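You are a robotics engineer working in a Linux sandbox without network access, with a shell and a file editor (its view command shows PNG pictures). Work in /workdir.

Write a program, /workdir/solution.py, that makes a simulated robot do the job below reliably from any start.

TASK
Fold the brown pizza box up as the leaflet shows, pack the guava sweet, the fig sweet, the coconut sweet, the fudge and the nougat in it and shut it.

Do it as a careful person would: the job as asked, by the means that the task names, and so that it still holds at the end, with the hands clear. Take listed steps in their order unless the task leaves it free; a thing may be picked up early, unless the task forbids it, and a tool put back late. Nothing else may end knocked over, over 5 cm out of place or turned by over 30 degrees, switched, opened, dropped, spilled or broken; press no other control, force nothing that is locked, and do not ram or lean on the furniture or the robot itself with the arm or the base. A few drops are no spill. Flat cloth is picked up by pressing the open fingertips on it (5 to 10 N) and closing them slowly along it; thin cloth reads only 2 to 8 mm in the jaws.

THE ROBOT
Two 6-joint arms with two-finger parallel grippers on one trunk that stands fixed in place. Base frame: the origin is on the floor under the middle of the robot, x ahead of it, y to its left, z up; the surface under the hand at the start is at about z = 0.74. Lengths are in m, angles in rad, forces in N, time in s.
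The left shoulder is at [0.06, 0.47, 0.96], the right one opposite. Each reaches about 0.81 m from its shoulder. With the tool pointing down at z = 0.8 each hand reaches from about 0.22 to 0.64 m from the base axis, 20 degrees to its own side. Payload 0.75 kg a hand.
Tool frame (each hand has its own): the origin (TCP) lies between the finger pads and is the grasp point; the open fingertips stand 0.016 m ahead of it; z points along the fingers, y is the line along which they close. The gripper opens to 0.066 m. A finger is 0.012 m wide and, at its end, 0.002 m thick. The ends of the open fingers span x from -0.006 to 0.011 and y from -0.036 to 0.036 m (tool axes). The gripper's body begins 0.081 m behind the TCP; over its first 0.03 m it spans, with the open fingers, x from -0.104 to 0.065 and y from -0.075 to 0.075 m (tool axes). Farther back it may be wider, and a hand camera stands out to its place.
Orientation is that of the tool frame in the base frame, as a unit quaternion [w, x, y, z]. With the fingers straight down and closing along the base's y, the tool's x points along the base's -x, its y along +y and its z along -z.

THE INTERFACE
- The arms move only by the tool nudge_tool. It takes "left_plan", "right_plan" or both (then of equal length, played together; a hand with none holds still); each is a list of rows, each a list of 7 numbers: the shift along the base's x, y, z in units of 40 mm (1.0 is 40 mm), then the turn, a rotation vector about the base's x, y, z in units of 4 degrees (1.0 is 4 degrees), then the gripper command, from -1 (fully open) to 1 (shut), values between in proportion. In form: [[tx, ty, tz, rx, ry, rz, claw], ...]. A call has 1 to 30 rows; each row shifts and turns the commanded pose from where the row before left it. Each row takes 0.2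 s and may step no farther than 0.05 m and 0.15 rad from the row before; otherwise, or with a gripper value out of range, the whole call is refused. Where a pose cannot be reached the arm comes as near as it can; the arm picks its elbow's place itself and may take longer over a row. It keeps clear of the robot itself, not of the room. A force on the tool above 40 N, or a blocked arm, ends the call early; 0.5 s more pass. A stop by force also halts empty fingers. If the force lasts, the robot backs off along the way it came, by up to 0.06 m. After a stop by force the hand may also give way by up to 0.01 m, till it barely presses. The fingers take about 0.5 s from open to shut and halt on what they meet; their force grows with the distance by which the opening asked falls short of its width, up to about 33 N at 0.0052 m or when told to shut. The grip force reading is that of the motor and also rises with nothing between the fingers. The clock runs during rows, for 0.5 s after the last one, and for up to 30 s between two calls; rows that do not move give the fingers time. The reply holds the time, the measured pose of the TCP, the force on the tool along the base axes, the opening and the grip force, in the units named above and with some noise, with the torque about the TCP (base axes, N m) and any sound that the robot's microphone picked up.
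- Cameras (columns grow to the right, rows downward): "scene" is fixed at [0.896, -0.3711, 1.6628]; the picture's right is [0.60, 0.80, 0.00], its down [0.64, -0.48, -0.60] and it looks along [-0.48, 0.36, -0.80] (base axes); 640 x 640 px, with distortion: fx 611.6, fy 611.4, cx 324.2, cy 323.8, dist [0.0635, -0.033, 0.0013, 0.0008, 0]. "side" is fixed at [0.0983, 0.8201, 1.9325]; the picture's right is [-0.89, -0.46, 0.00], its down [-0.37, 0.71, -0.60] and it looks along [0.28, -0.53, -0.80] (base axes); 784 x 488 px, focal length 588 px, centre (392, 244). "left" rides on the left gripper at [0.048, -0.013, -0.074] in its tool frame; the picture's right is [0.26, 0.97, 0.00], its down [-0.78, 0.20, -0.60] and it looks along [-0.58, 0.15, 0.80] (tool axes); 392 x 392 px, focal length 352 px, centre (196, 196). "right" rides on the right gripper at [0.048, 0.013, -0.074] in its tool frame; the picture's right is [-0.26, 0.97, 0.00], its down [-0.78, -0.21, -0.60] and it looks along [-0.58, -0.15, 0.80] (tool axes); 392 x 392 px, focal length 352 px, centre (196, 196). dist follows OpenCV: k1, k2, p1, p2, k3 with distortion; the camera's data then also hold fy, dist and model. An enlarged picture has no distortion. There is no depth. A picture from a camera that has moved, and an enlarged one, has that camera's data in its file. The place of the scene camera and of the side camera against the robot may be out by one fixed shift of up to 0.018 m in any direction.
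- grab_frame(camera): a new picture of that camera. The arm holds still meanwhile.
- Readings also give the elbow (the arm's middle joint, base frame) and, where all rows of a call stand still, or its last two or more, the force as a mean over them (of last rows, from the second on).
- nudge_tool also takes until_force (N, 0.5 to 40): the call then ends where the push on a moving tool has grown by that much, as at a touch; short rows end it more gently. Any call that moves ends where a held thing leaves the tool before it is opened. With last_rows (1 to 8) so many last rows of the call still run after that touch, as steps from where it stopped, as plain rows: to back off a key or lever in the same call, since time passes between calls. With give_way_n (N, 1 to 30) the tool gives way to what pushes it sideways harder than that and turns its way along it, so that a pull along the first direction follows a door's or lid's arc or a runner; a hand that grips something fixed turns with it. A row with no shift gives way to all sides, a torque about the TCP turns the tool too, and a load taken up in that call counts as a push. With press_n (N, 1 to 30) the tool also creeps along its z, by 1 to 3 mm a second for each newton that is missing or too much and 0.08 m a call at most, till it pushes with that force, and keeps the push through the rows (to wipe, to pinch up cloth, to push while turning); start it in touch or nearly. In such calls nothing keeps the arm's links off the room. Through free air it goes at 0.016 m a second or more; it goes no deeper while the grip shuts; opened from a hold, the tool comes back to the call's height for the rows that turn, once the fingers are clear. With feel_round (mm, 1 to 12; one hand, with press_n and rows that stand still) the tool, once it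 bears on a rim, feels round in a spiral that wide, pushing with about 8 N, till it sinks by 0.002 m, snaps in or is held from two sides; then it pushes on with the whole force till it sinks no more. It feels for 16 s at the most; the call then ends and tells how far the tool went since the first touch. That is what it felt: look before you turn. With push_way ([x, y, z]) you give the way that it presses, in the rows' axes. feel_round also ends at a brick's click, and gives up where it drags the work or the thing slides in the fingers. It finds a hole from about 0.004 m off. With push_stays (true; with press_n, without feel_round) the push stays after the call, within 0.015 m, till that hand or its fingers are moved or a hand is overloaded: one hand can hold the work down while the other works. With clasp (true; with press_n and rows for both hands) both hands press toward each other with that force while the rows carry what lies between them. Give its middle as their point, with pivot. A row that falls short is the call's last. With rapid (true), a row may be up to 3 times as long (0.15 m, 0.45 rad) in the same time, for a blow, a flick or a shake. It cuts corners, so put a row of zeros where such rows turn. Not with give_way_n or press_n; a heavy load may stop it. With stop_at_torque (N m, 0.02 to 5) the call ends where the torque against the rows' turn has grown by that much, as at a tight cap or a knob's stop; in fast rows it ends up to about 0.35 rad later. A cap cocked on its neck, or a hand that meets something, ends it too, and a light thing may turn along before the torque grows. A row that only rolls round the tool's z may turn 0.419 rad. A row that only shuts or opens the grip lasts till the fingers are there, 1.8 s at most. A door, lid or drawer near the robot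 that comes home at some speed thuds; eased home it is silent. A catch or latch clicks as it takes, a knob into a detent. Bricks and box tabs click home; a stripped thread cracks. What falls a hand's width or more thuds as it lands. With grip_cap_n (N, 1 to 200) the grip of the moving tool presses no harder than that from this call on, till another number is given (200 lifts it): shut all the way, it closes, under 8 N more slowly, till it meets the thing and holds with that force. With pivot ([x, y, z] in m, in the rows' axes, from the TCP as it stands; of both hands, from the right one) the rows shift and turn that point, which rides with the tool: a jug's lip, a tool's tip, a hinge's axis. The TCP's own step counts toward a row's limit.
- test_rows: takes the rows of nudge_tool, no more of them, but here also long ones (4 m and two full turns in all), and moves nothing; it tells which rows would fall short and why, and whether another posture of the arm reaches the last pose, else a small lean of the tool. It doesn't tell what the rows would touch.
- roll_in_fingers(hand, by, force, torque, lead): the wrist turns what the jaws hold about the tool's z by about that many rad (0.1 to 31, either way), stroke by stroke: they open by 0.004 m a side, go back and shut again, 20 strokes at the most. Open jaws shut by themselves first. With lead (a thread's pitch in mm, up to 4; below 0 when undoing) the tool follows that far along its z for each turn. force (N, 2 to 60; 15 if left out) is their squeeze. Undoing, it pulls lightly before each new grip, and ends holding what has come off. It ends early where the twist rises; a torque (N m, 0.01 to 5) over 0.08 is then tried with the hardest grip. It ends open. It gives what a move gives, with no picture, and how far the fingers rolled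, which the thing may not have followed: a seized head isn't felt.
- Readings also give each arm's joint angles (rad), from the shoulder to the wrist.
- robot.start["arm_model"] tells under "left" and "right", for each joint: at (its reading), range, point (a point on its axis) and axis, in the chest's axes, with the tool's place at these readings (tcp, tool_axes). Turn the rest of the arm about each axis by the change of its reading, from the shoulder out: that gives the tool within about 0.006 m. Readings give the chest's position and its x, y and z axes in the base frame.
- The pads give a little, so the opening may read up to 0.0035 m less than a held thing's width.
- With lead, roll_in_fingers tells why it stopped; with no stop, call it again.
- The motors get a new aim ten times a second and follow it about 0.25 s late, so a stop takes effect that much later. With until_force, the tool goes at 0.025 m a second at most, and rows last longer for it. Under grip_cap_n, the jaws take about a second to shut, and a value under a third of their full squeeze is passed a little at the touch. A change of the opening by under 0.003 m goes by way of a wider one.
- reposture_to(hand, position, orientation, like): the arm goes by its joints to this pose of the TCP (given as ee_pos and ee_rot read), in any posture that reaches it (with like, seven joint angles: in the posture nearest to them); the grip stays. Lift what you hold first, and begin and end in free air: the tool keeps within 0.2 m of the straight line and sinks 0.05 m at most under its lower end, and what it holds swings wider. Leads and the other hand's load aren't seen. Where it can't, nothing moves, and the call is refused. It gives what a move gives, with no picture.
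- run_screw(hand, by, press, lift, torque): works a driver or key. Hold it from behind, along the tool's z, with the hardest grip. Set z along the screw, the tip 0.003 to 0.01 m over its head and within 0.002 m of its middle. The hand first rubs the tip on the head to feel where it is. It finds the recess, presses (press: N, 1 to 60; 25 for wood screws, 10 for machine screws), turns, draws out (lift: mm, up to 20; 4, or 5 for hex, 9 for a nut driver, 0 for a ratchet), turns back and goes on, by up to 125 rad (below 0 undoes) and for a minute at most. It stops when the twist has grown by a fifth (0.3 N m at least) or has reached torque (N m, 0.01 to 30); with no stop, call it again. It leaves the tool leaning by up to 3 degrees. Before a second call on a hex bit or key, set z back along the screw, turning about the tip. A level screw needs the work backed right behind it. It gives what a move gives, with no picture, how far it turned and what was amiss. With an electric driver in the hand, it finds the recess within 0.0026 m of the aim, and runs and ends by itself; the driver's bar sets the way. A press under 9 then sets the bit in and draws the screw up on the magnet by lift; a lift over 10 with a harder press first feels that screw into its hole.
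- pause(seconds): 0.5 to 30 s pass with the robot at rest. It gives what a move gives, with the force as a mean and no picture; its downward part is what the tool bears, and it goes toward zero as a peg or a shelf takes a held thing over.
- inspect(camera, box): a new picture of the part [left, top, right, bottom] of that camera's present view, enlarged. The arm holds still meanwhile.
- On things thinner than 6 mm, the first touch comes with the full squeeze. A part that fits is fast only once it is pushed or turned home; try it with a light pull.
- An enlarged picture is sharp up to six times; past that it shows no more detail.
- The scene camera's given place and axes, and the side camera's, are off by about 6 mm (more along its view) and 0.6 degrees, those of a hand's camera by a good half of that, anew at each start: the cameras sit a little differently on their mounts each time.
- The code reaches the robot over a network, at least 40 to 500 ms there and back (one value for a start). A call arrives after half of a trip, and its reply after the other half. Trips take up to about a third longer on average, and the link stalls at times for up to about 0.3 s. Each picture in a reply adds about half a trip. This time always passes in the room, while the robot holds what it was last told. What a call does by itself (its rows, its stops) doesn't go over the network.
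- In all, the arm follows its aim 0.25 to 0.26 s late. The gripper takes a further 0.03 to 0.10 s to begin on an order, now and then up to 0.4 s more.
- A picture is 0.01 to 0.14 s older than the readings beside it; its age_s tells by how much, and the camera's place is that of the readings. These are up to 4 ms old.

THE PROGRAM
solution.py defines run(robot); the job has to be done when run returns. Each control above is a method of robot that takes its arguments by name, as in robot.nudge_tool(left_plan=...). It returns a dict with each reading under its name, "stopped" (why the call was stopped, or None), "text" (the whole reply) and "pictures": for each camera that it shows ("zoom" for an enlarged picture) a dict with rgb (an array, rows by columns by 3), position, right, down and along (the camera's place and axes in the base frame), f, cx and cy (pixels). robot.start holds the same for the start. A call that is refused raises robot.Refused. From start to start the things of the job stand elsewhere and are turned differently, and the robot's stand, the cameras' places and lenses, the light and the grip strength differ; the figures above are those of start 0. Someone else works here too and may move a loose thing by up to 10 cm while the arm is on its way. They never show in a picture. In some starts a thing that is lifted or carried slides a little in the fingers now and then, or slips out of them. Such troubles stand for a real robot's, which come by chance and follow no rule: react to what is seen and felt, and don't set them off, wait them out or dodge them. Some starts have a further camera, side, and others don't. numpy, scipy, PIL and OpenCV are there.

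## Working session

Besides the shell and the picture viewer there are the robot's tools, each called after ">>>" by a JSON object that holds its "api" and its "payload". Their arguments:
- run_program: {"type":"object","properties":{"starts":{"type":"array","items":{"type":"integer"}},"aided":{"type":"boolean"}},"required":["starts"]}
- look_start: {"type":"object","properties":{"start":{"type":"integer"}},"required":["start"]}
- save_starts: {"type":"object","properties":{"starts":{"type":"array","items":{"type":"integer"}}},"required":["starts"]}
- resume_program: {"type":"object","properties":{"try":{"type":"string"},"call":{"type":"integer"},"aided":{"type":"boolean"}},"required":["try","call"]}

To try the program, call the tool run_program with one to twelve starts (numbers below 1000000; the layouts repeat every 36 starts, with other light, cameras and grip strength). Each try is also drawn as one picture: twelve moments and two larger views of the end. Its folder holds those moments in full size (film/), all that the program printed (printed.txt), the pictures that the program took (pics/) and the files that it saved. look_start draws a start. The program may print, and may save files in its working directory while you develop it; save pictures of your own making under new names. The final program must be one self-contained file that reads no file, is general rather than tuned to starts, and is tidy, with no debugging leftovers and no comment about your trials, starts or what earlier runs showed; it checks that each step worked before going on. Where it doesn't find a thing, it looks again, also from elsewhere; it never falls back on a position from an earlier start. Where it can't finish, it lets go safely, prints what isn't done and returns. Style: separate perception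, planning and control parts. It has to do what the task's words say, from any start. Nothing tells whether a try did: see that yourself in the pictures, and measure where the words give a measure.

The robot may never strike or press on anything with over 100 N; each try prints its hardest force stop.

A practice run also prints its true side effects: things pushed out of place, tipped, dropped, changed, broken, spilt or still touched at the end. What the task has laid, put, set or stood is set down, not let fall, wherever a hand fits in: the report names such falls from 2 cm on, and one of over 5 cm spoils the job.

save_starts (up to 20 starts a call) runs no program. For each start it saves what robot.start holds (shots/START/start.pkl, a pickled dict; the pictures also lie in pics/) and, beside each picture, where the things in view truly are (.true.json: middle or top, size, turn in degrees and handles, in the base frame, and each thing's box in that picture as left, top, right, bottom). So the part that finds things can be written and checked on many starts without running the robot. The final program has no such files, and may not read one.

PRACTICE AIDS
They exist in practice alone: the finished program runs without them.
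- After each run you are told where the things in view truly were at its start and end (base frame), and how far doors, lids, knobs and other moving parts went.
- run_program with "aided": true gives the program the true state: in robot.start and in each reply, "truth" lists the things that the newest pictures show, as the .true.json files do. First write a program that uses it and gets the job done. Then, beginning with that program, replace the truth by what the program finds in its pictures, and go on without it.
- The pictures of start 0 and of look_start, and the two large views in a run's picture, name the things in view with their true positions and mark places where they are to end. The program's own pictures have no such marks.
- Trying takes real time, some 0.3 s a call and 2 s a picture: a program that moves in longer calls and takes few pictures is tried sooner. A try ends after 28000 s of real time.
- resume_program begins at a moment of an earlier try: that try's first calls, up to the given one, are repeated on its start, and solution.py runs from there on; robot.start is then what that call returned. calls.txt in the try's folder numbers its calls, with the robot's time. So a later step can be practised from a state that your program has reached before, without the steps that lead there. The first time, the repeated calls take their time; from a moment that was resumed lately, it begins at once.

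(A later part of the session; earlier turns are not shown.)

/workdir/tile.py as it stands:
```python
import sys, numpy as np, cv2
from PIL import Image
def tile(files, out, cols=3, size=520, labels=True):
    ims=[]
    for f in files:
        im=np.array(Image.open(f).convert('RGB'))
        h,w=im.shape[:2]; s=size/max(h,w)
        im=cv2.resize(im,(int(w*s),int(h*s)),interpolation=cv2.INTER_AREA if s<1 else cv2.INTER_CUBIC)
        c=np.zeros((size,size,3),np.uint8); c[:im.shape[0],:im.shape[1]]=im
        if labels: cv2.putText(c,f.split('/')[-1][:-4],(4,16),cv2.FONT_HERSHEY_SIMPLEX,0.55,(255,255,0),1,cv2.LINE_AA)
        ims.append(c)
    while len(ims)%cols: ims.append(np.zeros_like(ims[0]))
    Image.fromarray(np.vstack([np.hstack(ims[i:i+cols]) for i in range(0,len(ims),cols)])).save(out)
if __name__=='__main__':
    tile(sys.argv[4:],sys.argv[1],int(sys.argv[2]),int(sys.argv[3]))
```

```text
truly, at the start (base frame, m): brown pizza box middle [0.332, 0.065, 0.741], turned 145.0 degrees; guava sweet middle [0.508, 0.279, 0.753], turned 50.0 degrees; brown pizza box inside top [0.331, 0.064, 0.743], turned 145.0 degrees; fig sweet middle [0.396, 0.375, 0.754], turned -131.0 degrees; coconut sweet middle [0.562, 0.453, 0.751], turned -147.0 degrees; fudge middle [0.562, -0.355, 0.752], turned -17.0 degrees; nougat middle [0.48, -0.439, 0.752], turned 151.0 degrees; brown pizza box inner wall middle [0.431, 0.209, 0.741], turned to 0.0 degrees (shut 90.0, open 0.0); brown pizza box wall top middle [0.416, 0.187, 0.741], turned to -0.0 degrees (shut 90.0, open 0.0); brown pizza box front wall middle [0.4, 0.165, 0.741], turned to -0.0 degrees (shut 90.0, open 0.0); brown pizza box right front ear middle [0.306, 0.232, 0.741], turned to -0.0 degrees (shut 90.0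, open 0.0); brown pizza box left front ear middle [0.496, 0.1, 0.741], turned to -0.0 degrees (shut 90.0, open 0.0); brown pizza box back wall middle [0.263, -0.034, 0.741], turned to -0.0 degrees (shut 90.0, open 0.0); brown pizza box left back ear middle [0.359, -0.099, 0.741], turned to 0.0 degrees (shut 90.0, open 0.0); brown pizza box lid middle [0.198, -0.129, 0.741], turned to -0.0 degrees (shut 90.0, open 0.0); brown pizza box right side middle [0.237, 0.131, 0.741], turned to 0.0 degrees (shut 90.0, open 0.0)
truly, at the end (base frame, m): brown pizza box middle [0.344, 0.032, 0.741], turned -178.0 degrees; guava sweet middle [0.3, 0.072, 0.756], turned 1.0 degrees; brown pizza box inside top [0.344, 0.03, 0.743], turned -178.0 degrees; fig sweet middle [0.383, 0.075, 0.757], turned -178.0 degrees; coconut sweet middle [0.342, 0.028, 0.754], turned -177.0 degrees; fudge middle [0.392, 0.001, 0.755], turned 25.0 degrees; nougat middle [0.299, -0.003, 0.755], turned 163.0 degrees; brown pizza box lid flap middle [0.351, -0.201, 0.919], turned to 60.9 degrees (shut 90.0, open 0.0); brown pizza box lid middle [0.35, -0.161, 0.825], turned to 50.9 degrees (shut 90.0, open 0.0); brown pizza box right lid wing middle [0.264, -0.15, 0.838], turned to 93.2 degrees (shut 90.0, open 0.0); brown pizza box left lid wing middle [0.433, -0.145, 0.837], turned to 101.0 degrees (shut 90.0, open 0.0); brown pizza box wall top middle [0.34, 0.125, 0.79], turned to 88.8 degrees (shut 90.0, open 0.0); brown pizza box front wall middle [0.34, 0.128, 0.766], turned to 89.4 degrees (shut 90.0, open 0.0); brown pizza box inner wall middle [0.341, 0.121, 0.766], turned to 90.3 degrees (shut 90.0, open 0.0); brown pizza box left front ear middle [0.403, 0.127, 0.766], turned to 89.6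 degrees (shut 90.0, open 0.0); brown pizza box back wall middle [0.348, -0.089, 0.744], turned to 7.0 degrees (shut 90.0, open 0.0)
truly, parts that move: brown pizza box inner wall turns from 90 (shut) to 0 (open) degrees: 0 at the start, 0 to 109.7 on the way, 90.3 at the end; brown pizza box wall top turns from 90 (shut) to 0 (open) degrees: -0 at the start, -0 to 98.5 on the way, 88.8 at the end; brown pizza box front wall turns from 90 (shut) to 0 (open) degrees: -0 at the start, -0.2 to 90.6 on the way, 89.4 at the end; brown pizza box right front ear turns from 90 (shut) to 0 (open) degrees: -0 at the start, -40.5 to 165 on the way, 89.6 at the end; brown pizza box left front ear turns from 90 (shut) to 0 (open) degrees: -0 at the start, -74.9 to 165.4 on the way, 89.6 at the end; brown pizza box back wall turns from 90 (shut) to 0 (open) degrees: -0 at the start, -0.3 to 7 on the way, 7 at the end; brown pizza box left back ear turns from 90 (shut) to 0 (open) degrees: 0 at the start, -74.8 to 162.8 on the way, 95.7 at the end; brown pizza box lid turns from 90 (shut) to 0 (open) degrees: -0 at the start, -0.2 to 114 on the way, 50.9 at the end
Stopped: the lid did not stay in place
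Not done: shut the box

start 230: the program ran to its end; ended at 1532 s after 566 calls; force stops 4, the hardest at 52 N; side effects: none; picture: runs/069_start230/film.png
truly, at the start (base frame, m): brown pizza box middle [0.485, 0.048, 0.741], turned 155.0 degrees; guava sweet middle [0.33, 0.27, 0.753], turned 141.0 degrees; brown pizza box inside top [0.484, 0.046, 0.743], turned 155.0 degrees; fig sweet middle [0.457, 0.309, 0.754], turned 163.0 degrees; coconut sweet middle [0.35, 0.421, 0.751], turned 161.0 degrees; fudge middle [0.675, -0.415, 0.752], turned -131.0 degrees; nougat middle [0.386, -0.431, 0.752], turned 173.0 degrees; brown pizza box right lid wing middle [0.288, -0.125, 0.741], turned to 0.0 degrees (shut 90.0, open 0.0); brown pizza box lid middle [0.385, -0.166, 0.741], turned to 0.0 degrees (shut 90.0, open 0.0); brown pizza box right back ear middle [0.329, -0.012, 0.741], turned to 0.0 degrees (shut 90.0, open 0.0); brown pizza box lid flap middle [0.338, -0.267, 0.741], turned to 0.0 degrees (shut 90.0, open 0.0); brown pizza box back wall middle [0.434, -0.061, 0.741], turned to -0.0 degrees (shut 90.0, open 0.0); brown pizza box right side middle [0.38, 0.097, 0.741], turned to 0.0 degrees (shut 90.0, open 0.0); brown pizza box left lid wing middle [0.48, -0.214, 0.741], turned to 0.0 degrees (shut 90.0, open 0.0); brown pizza box right front ear middle [0.432, 0.208, 0.741], turned to -0.0 degrees (shut 90.0, open 0.0); brown pizza box left back ear middle [0.539, -0.11, 0.741], turned to 0.0 degrees (shut 90.0, open 0.0)
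truly, at the end (base frame, m): brown pizza box middle [0.367, 0.099, 0.741], turned -178.0 degrees; guava sweet middle [0.325, 0.136, 0.756], turned -178.0 degrees; brown pizza box inside top [0.367, 0.097, 0.743], turned -178.0 degrees; fig sweet middle [0.408, 0.14, 0.757], turned -178.0 degrees; coconut sweet middle [0.369, 0.093, 0.754], turned -174.0 degrees; fudge middle [0.407, 0.062, 0.755], turned -159.0 degrees; nougat middle [0.33, 0.06, 0.755], turned 164.0 degrees; brown pizza box wall top middle [0.364, 0.193, 0.79], turned to 89.3 degrees (shut 90.0, open 0.0); brown pizza box front wall middle [0.364, 0.196, 0.766], turned to 89.4 degrees (shut 90.0, open 0.0); brown pizza box right front ear middle [0.301, 0.19, 0.766], turned to 89.6 degrees (shut 90.0, open 0.0); brown pizza box inner wall middle [0.364, 0.189, 0.766], turned to 89.8 degrees (shut 90.0, open 0.0); brown pizza box left front ear middle [0.426, 0.195, 0.766], turned to 89.6 degrees (shut 90.0, open 0.0); brown pizza box right side middle [0.275, 0.096, 0.766], turned to 89.2 degrees (shut 90.0, open 0.0); brown pizza box left side middle [0.459, 0.102, 0.766], turned to 89.2 degrees (shut 90.0, open 0.0); brown pizza box lid middle [0.372, -0.04, 0.846], turned to 77.1 degrees (shut 90.0, open 0.0); brown pizza box lid flap middle [0.371, -0.019, 0.946], turned to 60.3 degrees (shut 90.0, open 0.0)
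truly, parts that move: brown pizza box right lid wing turns from 90 (shut) to 0 (open) degrees: 0 at the start, 0 to 172 on the way, 101.3 at the end; brown pizza box lid turns from 90 (shut) to 0 (open) degrees: 0 at the start, -0.2 to 126.8 on the way, 77.1 at the end; brown pizza box right back ear turns from 90 (shut) to 0 (open) degrees: 0 at the start, -49.3 to 170.2 on the way, 168.2 at the end; brown pizza box lid flap turns from 90 (shut) to 0 (open) degrees: 0 at the start, 0 to 112.8 on the way, 60.3 at the end; brown pizza box back wall turns from 90 (shut) to 0 (open) degrees: -0 at the start, -0.5 to 39.7 on the way, 21.5 at the end; brown pizza box right side turns from 90 (shut) to 0 (open) degrees: 0 at the start, 0 to 152.1 on the way, 89.2 at the end; brown pizza box left lid wing turns from 90 (shut) to 0 (open) degrees: 0 at the start, 0 to 172 on the way, 101.5 at the end; brown pizza box right front ear turns from 90 (shut) to 0 (open) degrees: -0 at the start, -49.3 to 166 on the way, 89.6 at the end
Stopped: the lid did not stay in place
Not done: shut the box

start 232: the program ran to its end; ended at 1093 s after 511 calls; force stops 0; side effects: none; picture: runs/069_start232/film.png
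truly, at the start (base frame, m): brown pizza box middle [0.353, 0.018, 0.741], turned -175.0 degrees; guava sweet middle [0.437, 0.332, 0.753], turned -98.0 degrees; brown pizza box inside top [0.354, 0.016, 0.743], turned -175.0 degrees; fig sweet middle [0.282, 0.295, 0.754], turned -110.0 degrees; coconut sweet middle [0.567, 0.115, 0.751], turned 30.0 degrees; fudge middle [0.405, -0.527, 0.752], turned -48.0 degrees; nougat middle [0.372, -0.44, 0.752], turned -179.0 degrees; brown pizza box wall top middle [0.34, 0.165, 0.741], turned to -0.0 degrees (shut 90.0, open 0.0); brown pizza box front wall middle [0.342, 0.138, 0.741], turned to -0.0 degrees (shut 90.0, open 0.0); brown pizza box inner wall middle [0.337, 0.192, 0.741], turned to 0.0 degrees (shut 90.0, open 0.0); brown pizza box left front ear middle [0.457, 0.15, 0.741], turned to -0.0 degrees (shut 90.0, open 0.0); brown pizza box left lid wing middle [0.481, -0.211, 0.741], turned to 0.0 degrees (shut 90.0, open 0.0); brown pizza box lid flap middle [0.386, -0.328, 0.741], turned to 0.0 degrees (shut 90.0, open 0.0); brown pizza box lid middle [0.375, -0.218, 0.741], turned to 0.0 degrees (shut 90.0, open 0.0); brown pizza box left side middle [0.469, 0.028, 0.741], turned to 0.0 degrees (shut 90.0, open 0.0); brown pizza box right front ear middle [0.227, 0.129, 0.741], turned to -0.0 degrees (shut 90.0, open 0.0)
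truly, at the end (base frame, m): brown pizza box middle [0.356, 0.037, 0.741], turned -177.0 degrees; guava sweet middle [0.313, 0.078, 0.756], turned 3.0 degrees; brown pizza box inside top [0.356, 0.035, 0.743], turned -177.0 degrees; fig sweet middle [0.397, 0.079, 0.757], turned -177.0 degrees; coconut sweet middle [0.357, 0.031, 0.754], turned 3.0 degrees; fudge middle [0.4, -0.016, 0.755], turned 2.0 degrees; nougat middle [0.318, -0.021, 0.755], turned -177.0 degrees; brown pizza box wall top middle [0.352, 0.13, 0.79], turned to 89.1 degrees (shut 90.0, open 0.0); brown pizza box front wall middle [0.351, 0.133, 0.766], turned to 89.4 degrees (shut 90.0, open 0.0); brown pizza box right front ear middle [0.289, 0.127, 0.766], turned to 89.6 degrees (shut 90.0, open 0.0); brown pizza box inner wall middle [0.352, 0.126, 0.766], turned to 90.0 degrees (shut 90.0, open 0.0); brown pizza box lid flap middle [0.352, 0.122, 0.763], turned to 85.2 degrees (shut 90.0, open 0.0); brown pizza box left front ear middle [0.414, 0.133, 0.765], turned to 89.6 degrees (shut 90.0, open 0.0); brown pizza box back wall middle [0.36, -0.061, 0.766], turned to 87.6 degrees (shut 90.0, open 0.0); brown pizza box right back ear middle [0.296, -0.06, 0.766], turned to 89.5 degrees (shut 90.0, open 0.0); brown pizza box left back ear middle [0.425, -0.054, 0.765], turned to 89.4 degrees (shut 90.0, open 0.0)
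truly, parts that move: brown pizza box wall top turns from 90 (shut) to 0 (open) degrees: -0 at the start, -0 to 97.8 on the way, 89.1 at the end; brown pizza box front wall turns from 90 (shut) to 0 (open) degrees: -0 at the start, -0.3 to 90.6 on the way, 89.4 at the end; brown pizza box inner wall turns from 90 (shut) to 0 (open) degrees: 0 at the start, 0 to 109.3 on the way, 90 at the end; brown pizza box left front ear turns from 90 (shut) to 0 (open) degrees: -0 at the start, -72.5 to 163.5 on the way, 89.6 at the end; brown pizza box left lid wing turns from 90 (shut) to 0 (open) degrees: 0 at the start, 0 to 172 on the way, 100.8 at the end; brown pizza box lid flap turns from 90 (shut) to 0 (open) degrees: 0 at the start, 0 to 118.5 on the way, 85.2 at the end; brown pizza box lid turns from 90 (shut) to 0 (open) degrees: 0 at the start, -1.3 to 94.5 on the way, 94.5 at the end; brown pizza box left side turns from 90 (shut) to 0 (open) degrees: 0 at the start, 0 to 158.7 on the way, 90.1 at the end

start 237: the program ran to its end; ended at 1022 s after 481 calls; force stops 3, the hardest at 43 N; side effects: none; picture: runs/069_start237/film.png
truly, at the start (base frame, m): brown pizza box middle [0.378, 0.045, 0.741], turned 177.0 degrees; guava sweet middle [0.395, 0.319, 0.753], turned 160.0 degrees; brown pizza box inside top [0.378, 0.043, 0.743], turned 177.0 degrees; fig sweet middle [0.641, 0.31, 0.754], turned 119.0 degrees; coconut sweet middle [0.6, 0.223, 0.751], turned 162.0 degrees; fudge middle [0.325, -0.486, 0.752], turned -142.0 degrees; nougat middle [0.581, -0.479, 0.752], turned 166.0 degrees; brown pizza box lid middle [0.366, -0.191, 0.741], turned to 0.0 degrees (shut 90.0, open 0.0); brown pizza box left lid wing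 middle [0.471, -0.2, 0.741], turned to 0.0 degrees (shut 90.0, open 0.0); brown pizza box lid flap middle [0.36, -0.302, 0.741], turned to 0.0 degrees (shut 90.0, open 0.0); brown pizza box right lid wing middle [0.26, -0.189, 0.741], turned to 0.0 degrees (shut 90.0, open 0.0); brown pizza box back wall middle [0.372, -0.076, 0.741], turned to -0.0 degrees (shut 90.0, open 0.0); brown pizza box left back ear middle [0.487, -0.081, 0.741], turned to 0.0 degrees (shut 90.0, open 0.0); brown pizza box right back ear middle [0.256, -0.07, 0.741], turned to 0.0 degrees (shut 90.0, open 0.0); leaflet middle [0.68, -0.099, 0.873], turned -99.0 degrees; brown pizza box left side middle [0.493, 0.039, 0.741], turned to 0.0 degrees (shut 90.0, open 0.0)
truly, at the end (base frame, m): brown pizza box middle [0.349, 0.033, 0.741], turned -178.0 degrees; guava sweet middle [0.309, 0.076, 0.756], turned -177.0 degrees; brown pizza box inside top [0.349, 0.031, 0.743], turned -178.0 degrees; fig sweet middle [0.39, 0.077, 0.757], turned -178.0 degrees; coconut sweet middle [0.352, 0.029, 0.754], turned -179.0 degrees; fudge middle [0.395, -0.02, 0.755], turned -179.0 degrees; nougat middle [0.311, -0.022, 0.755], turned -178.0 degrees; brown pizza box wall top middle [0.346, 0.127, 0.79], turned to 88.8 degrees (shut 90.0, open 0.0); brown pizza box front wall middle [0.346, 0.13, 0.766], turned to 89.4 degrees (shut 90.0, open 0.0); brown pizza box inner wall middle [0.346, 0.123, 0.766], turned to 90.3 degrees (shut 90.0, open 0.0); brown pizza box lid flap middle [0.346, 0.118, 0.763], turned to 85.2 degrees (shut 90.0, open 0.0); brown pizza box left front ear middle [0.408, 0.128, 0.766], turned to 89.6 degrees (shut 90.0, open 0.0); brown pizza box back wall middle [0.352,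 -0.064, 0.766], turned to 87.6 degrees (shut 90.0, open 0.0); brown pizza box right back ear middle [0.287, -0.062, 0.766], turned to 89.4 degrees (shut 90.0, open 0.0); brown pizza box left back ear middle [0.416, -0.058, 0.766], turned to 89.5 degrees (shut 90.0, open 0.0); brown pizza box lid middle [0.349, 0.026, 0.786], turned to 94.5 degrees (shut 90.0, open 0.0)
truly, parts that move: brown pizza box lid turns from 90 (shut) to 0 (open) degrees: 0 at the start, -1.4 to 94.5 on the way, 94.5 at the end; brown pizza box left lid wing turns from 90 (shut) to 0 (open) degrees: 0 at the start, 0 to 172 on the way, 100.6 at the end; brown pizza box lid flap turns from 90 (shut) to 0 (open) degrees: 0 at the start, 0 to 117.2 on the way, 85.2 at the end; brown pizza box right lid wing turns from 90 (shut) to 0 (open) degrees: 0 at the start, 0 to 167.7 on the way, 97.3 at the end; brown pizza box back wall turns from 90 (shut) to 0 (open) degrees: -0 at the start, -0.4 to 90.5 on the way, 87.6 at the end; brown pizza box left back ear turns from 90 (shut) to 0 (open) degrees: 0 at the start, -33.8 to 161.4 on the way, 89.5 at the end; brown pizza box right back ear turns from 90 (shut) to 0 (open) degrees: 0 at the start, -36 to 162.2 on the way, 89.4 at the end; brown pizza box left side turns from 90 (shut) to 0 (open) degrees: 0 at the start, 0 to 147.7 on the way, 89.6 at the end
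```

```bash
cd /workdir; cmp solution.py runs/069_start203/solution.py && echo same; F=""; for s in 209 219 229 230; do F="$F $(ls runs/069_start$s/pics/*.png | tail -4 | tr '\n' ' ')"; done; python3 tile.py v/a.png 4 360 $F; F=""; for s in 203 204 206 208 210 223 232 237; do F="$F $(ls runs/069_start$s/pics/*_left.png | tail -1)"; done; python3 tile.py v/b.png 4 330 $F; grep -n "open(\|pickle\|truth\|import " solution.py; for s in 203 204 206 208 210 223 232 237; do wc -c < runs/069_start$s/printed.txt; done | tr '\n' ' '
```

```text
same
1:import re
2:from collections import namedtuple
3:from functools import partial
5:import numpy as np
6:import cv2
7:from scipy import ndimage, optimize
8:from scipy.spatial.transform import Rotation
855:    def open(self, z, push=0.0, jaws=None):
1181:        work = [pinch.open(0), pinch.closed(27, 0.055, 0, 0)] + self.path(box, [15, 90, self.goal], 0)
1258:        work = [Pinch(box, self.lift, self.hand, -3.3).open(0), astride(box, self.hand, -99, 7, 34, 0)]
1863:        self.approach(arm, Pinch(self.box, flap, arm.name, tilt).open(7))
1865:        self.hands.move(arm, pinch.open(3), pinch.open(-0.5, 14), wait=0)
1866:        self.hands.play({arm: [pinch.open(-0.5, 14, 0)]}, grip_cap_n=10, wait=0)
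1876:        self.hands.move(arm, pinch.open(45), grip_cap_n=FULL_GRIP)
0 0 0 0 0 0 0 0 
```

View /workdir/v/a.png

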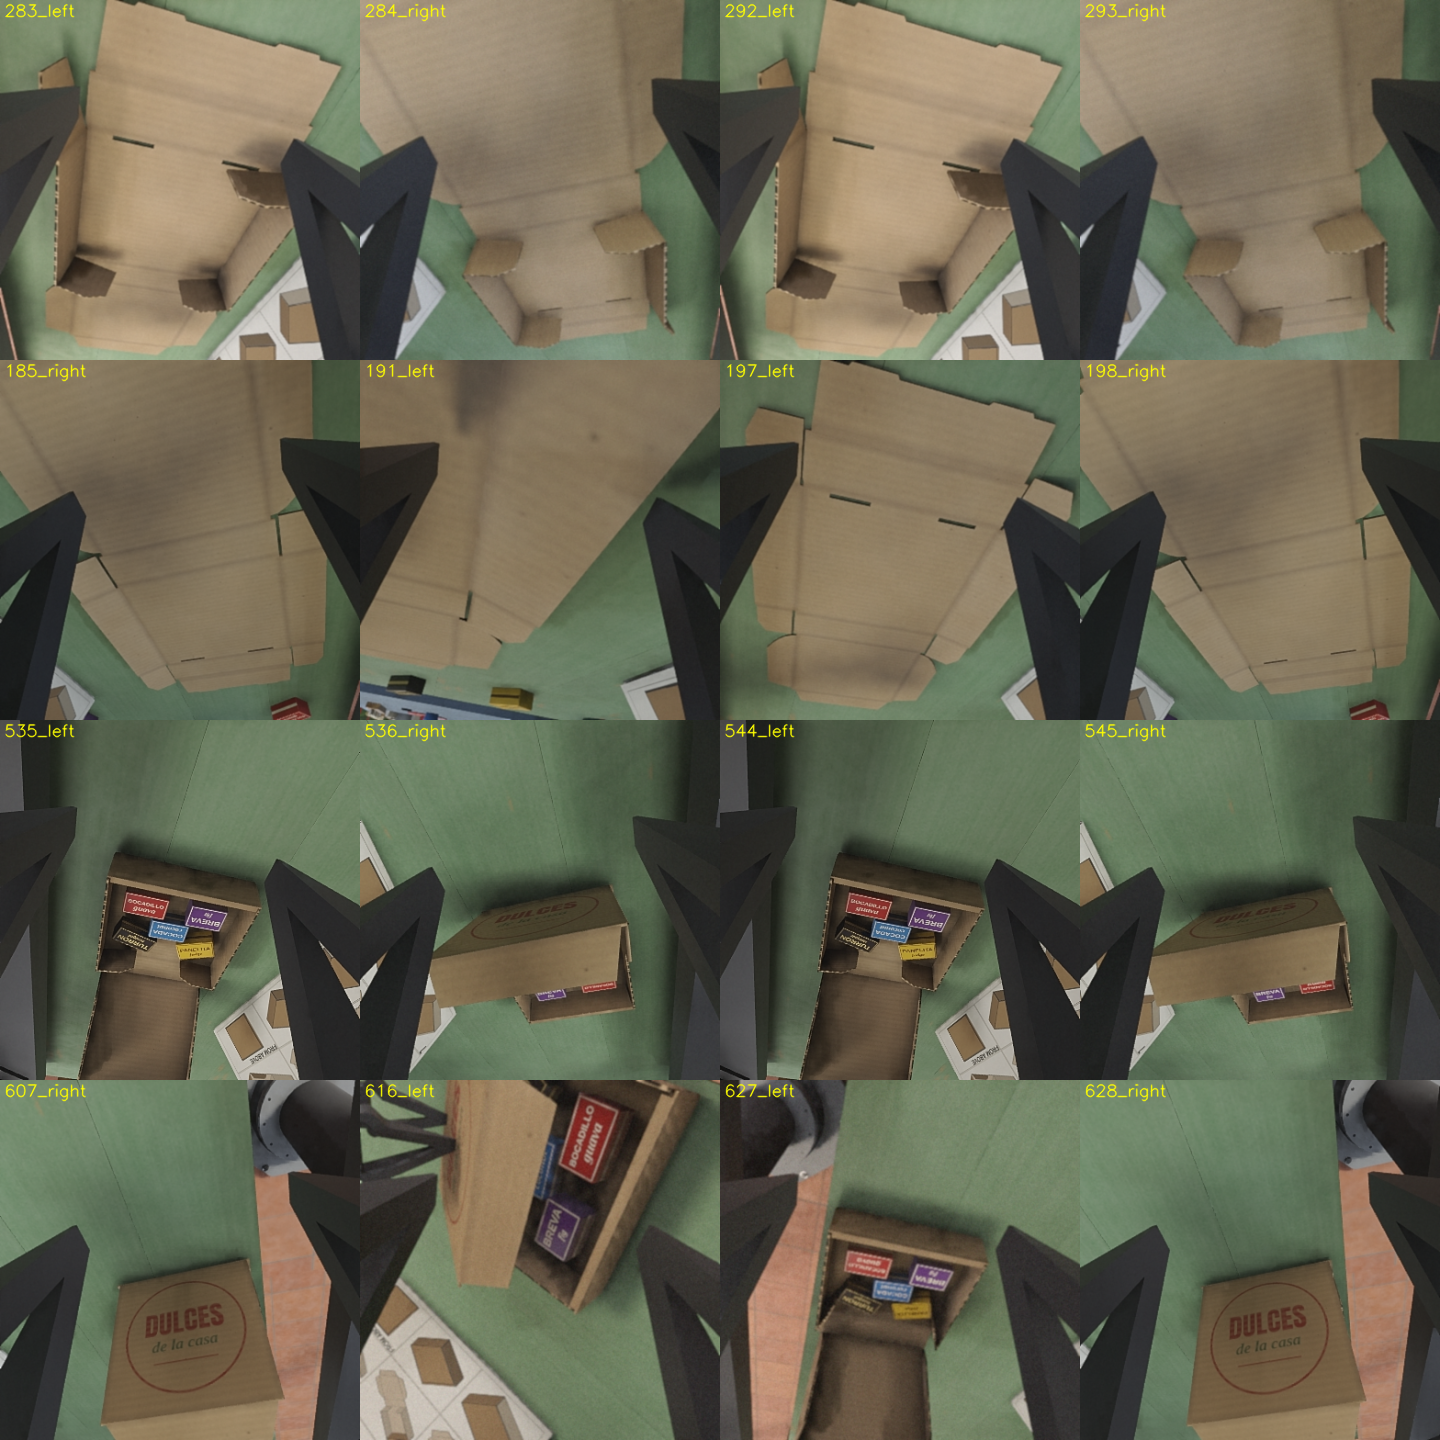

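View /workdir/v/b.png

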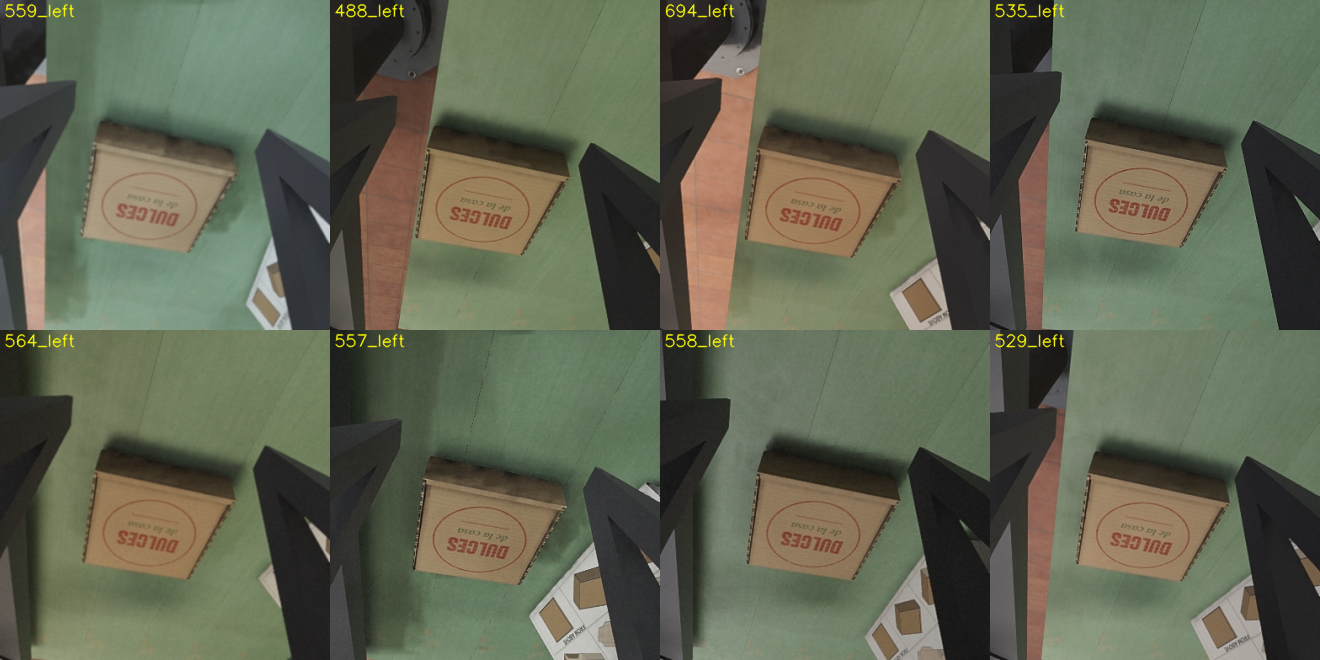

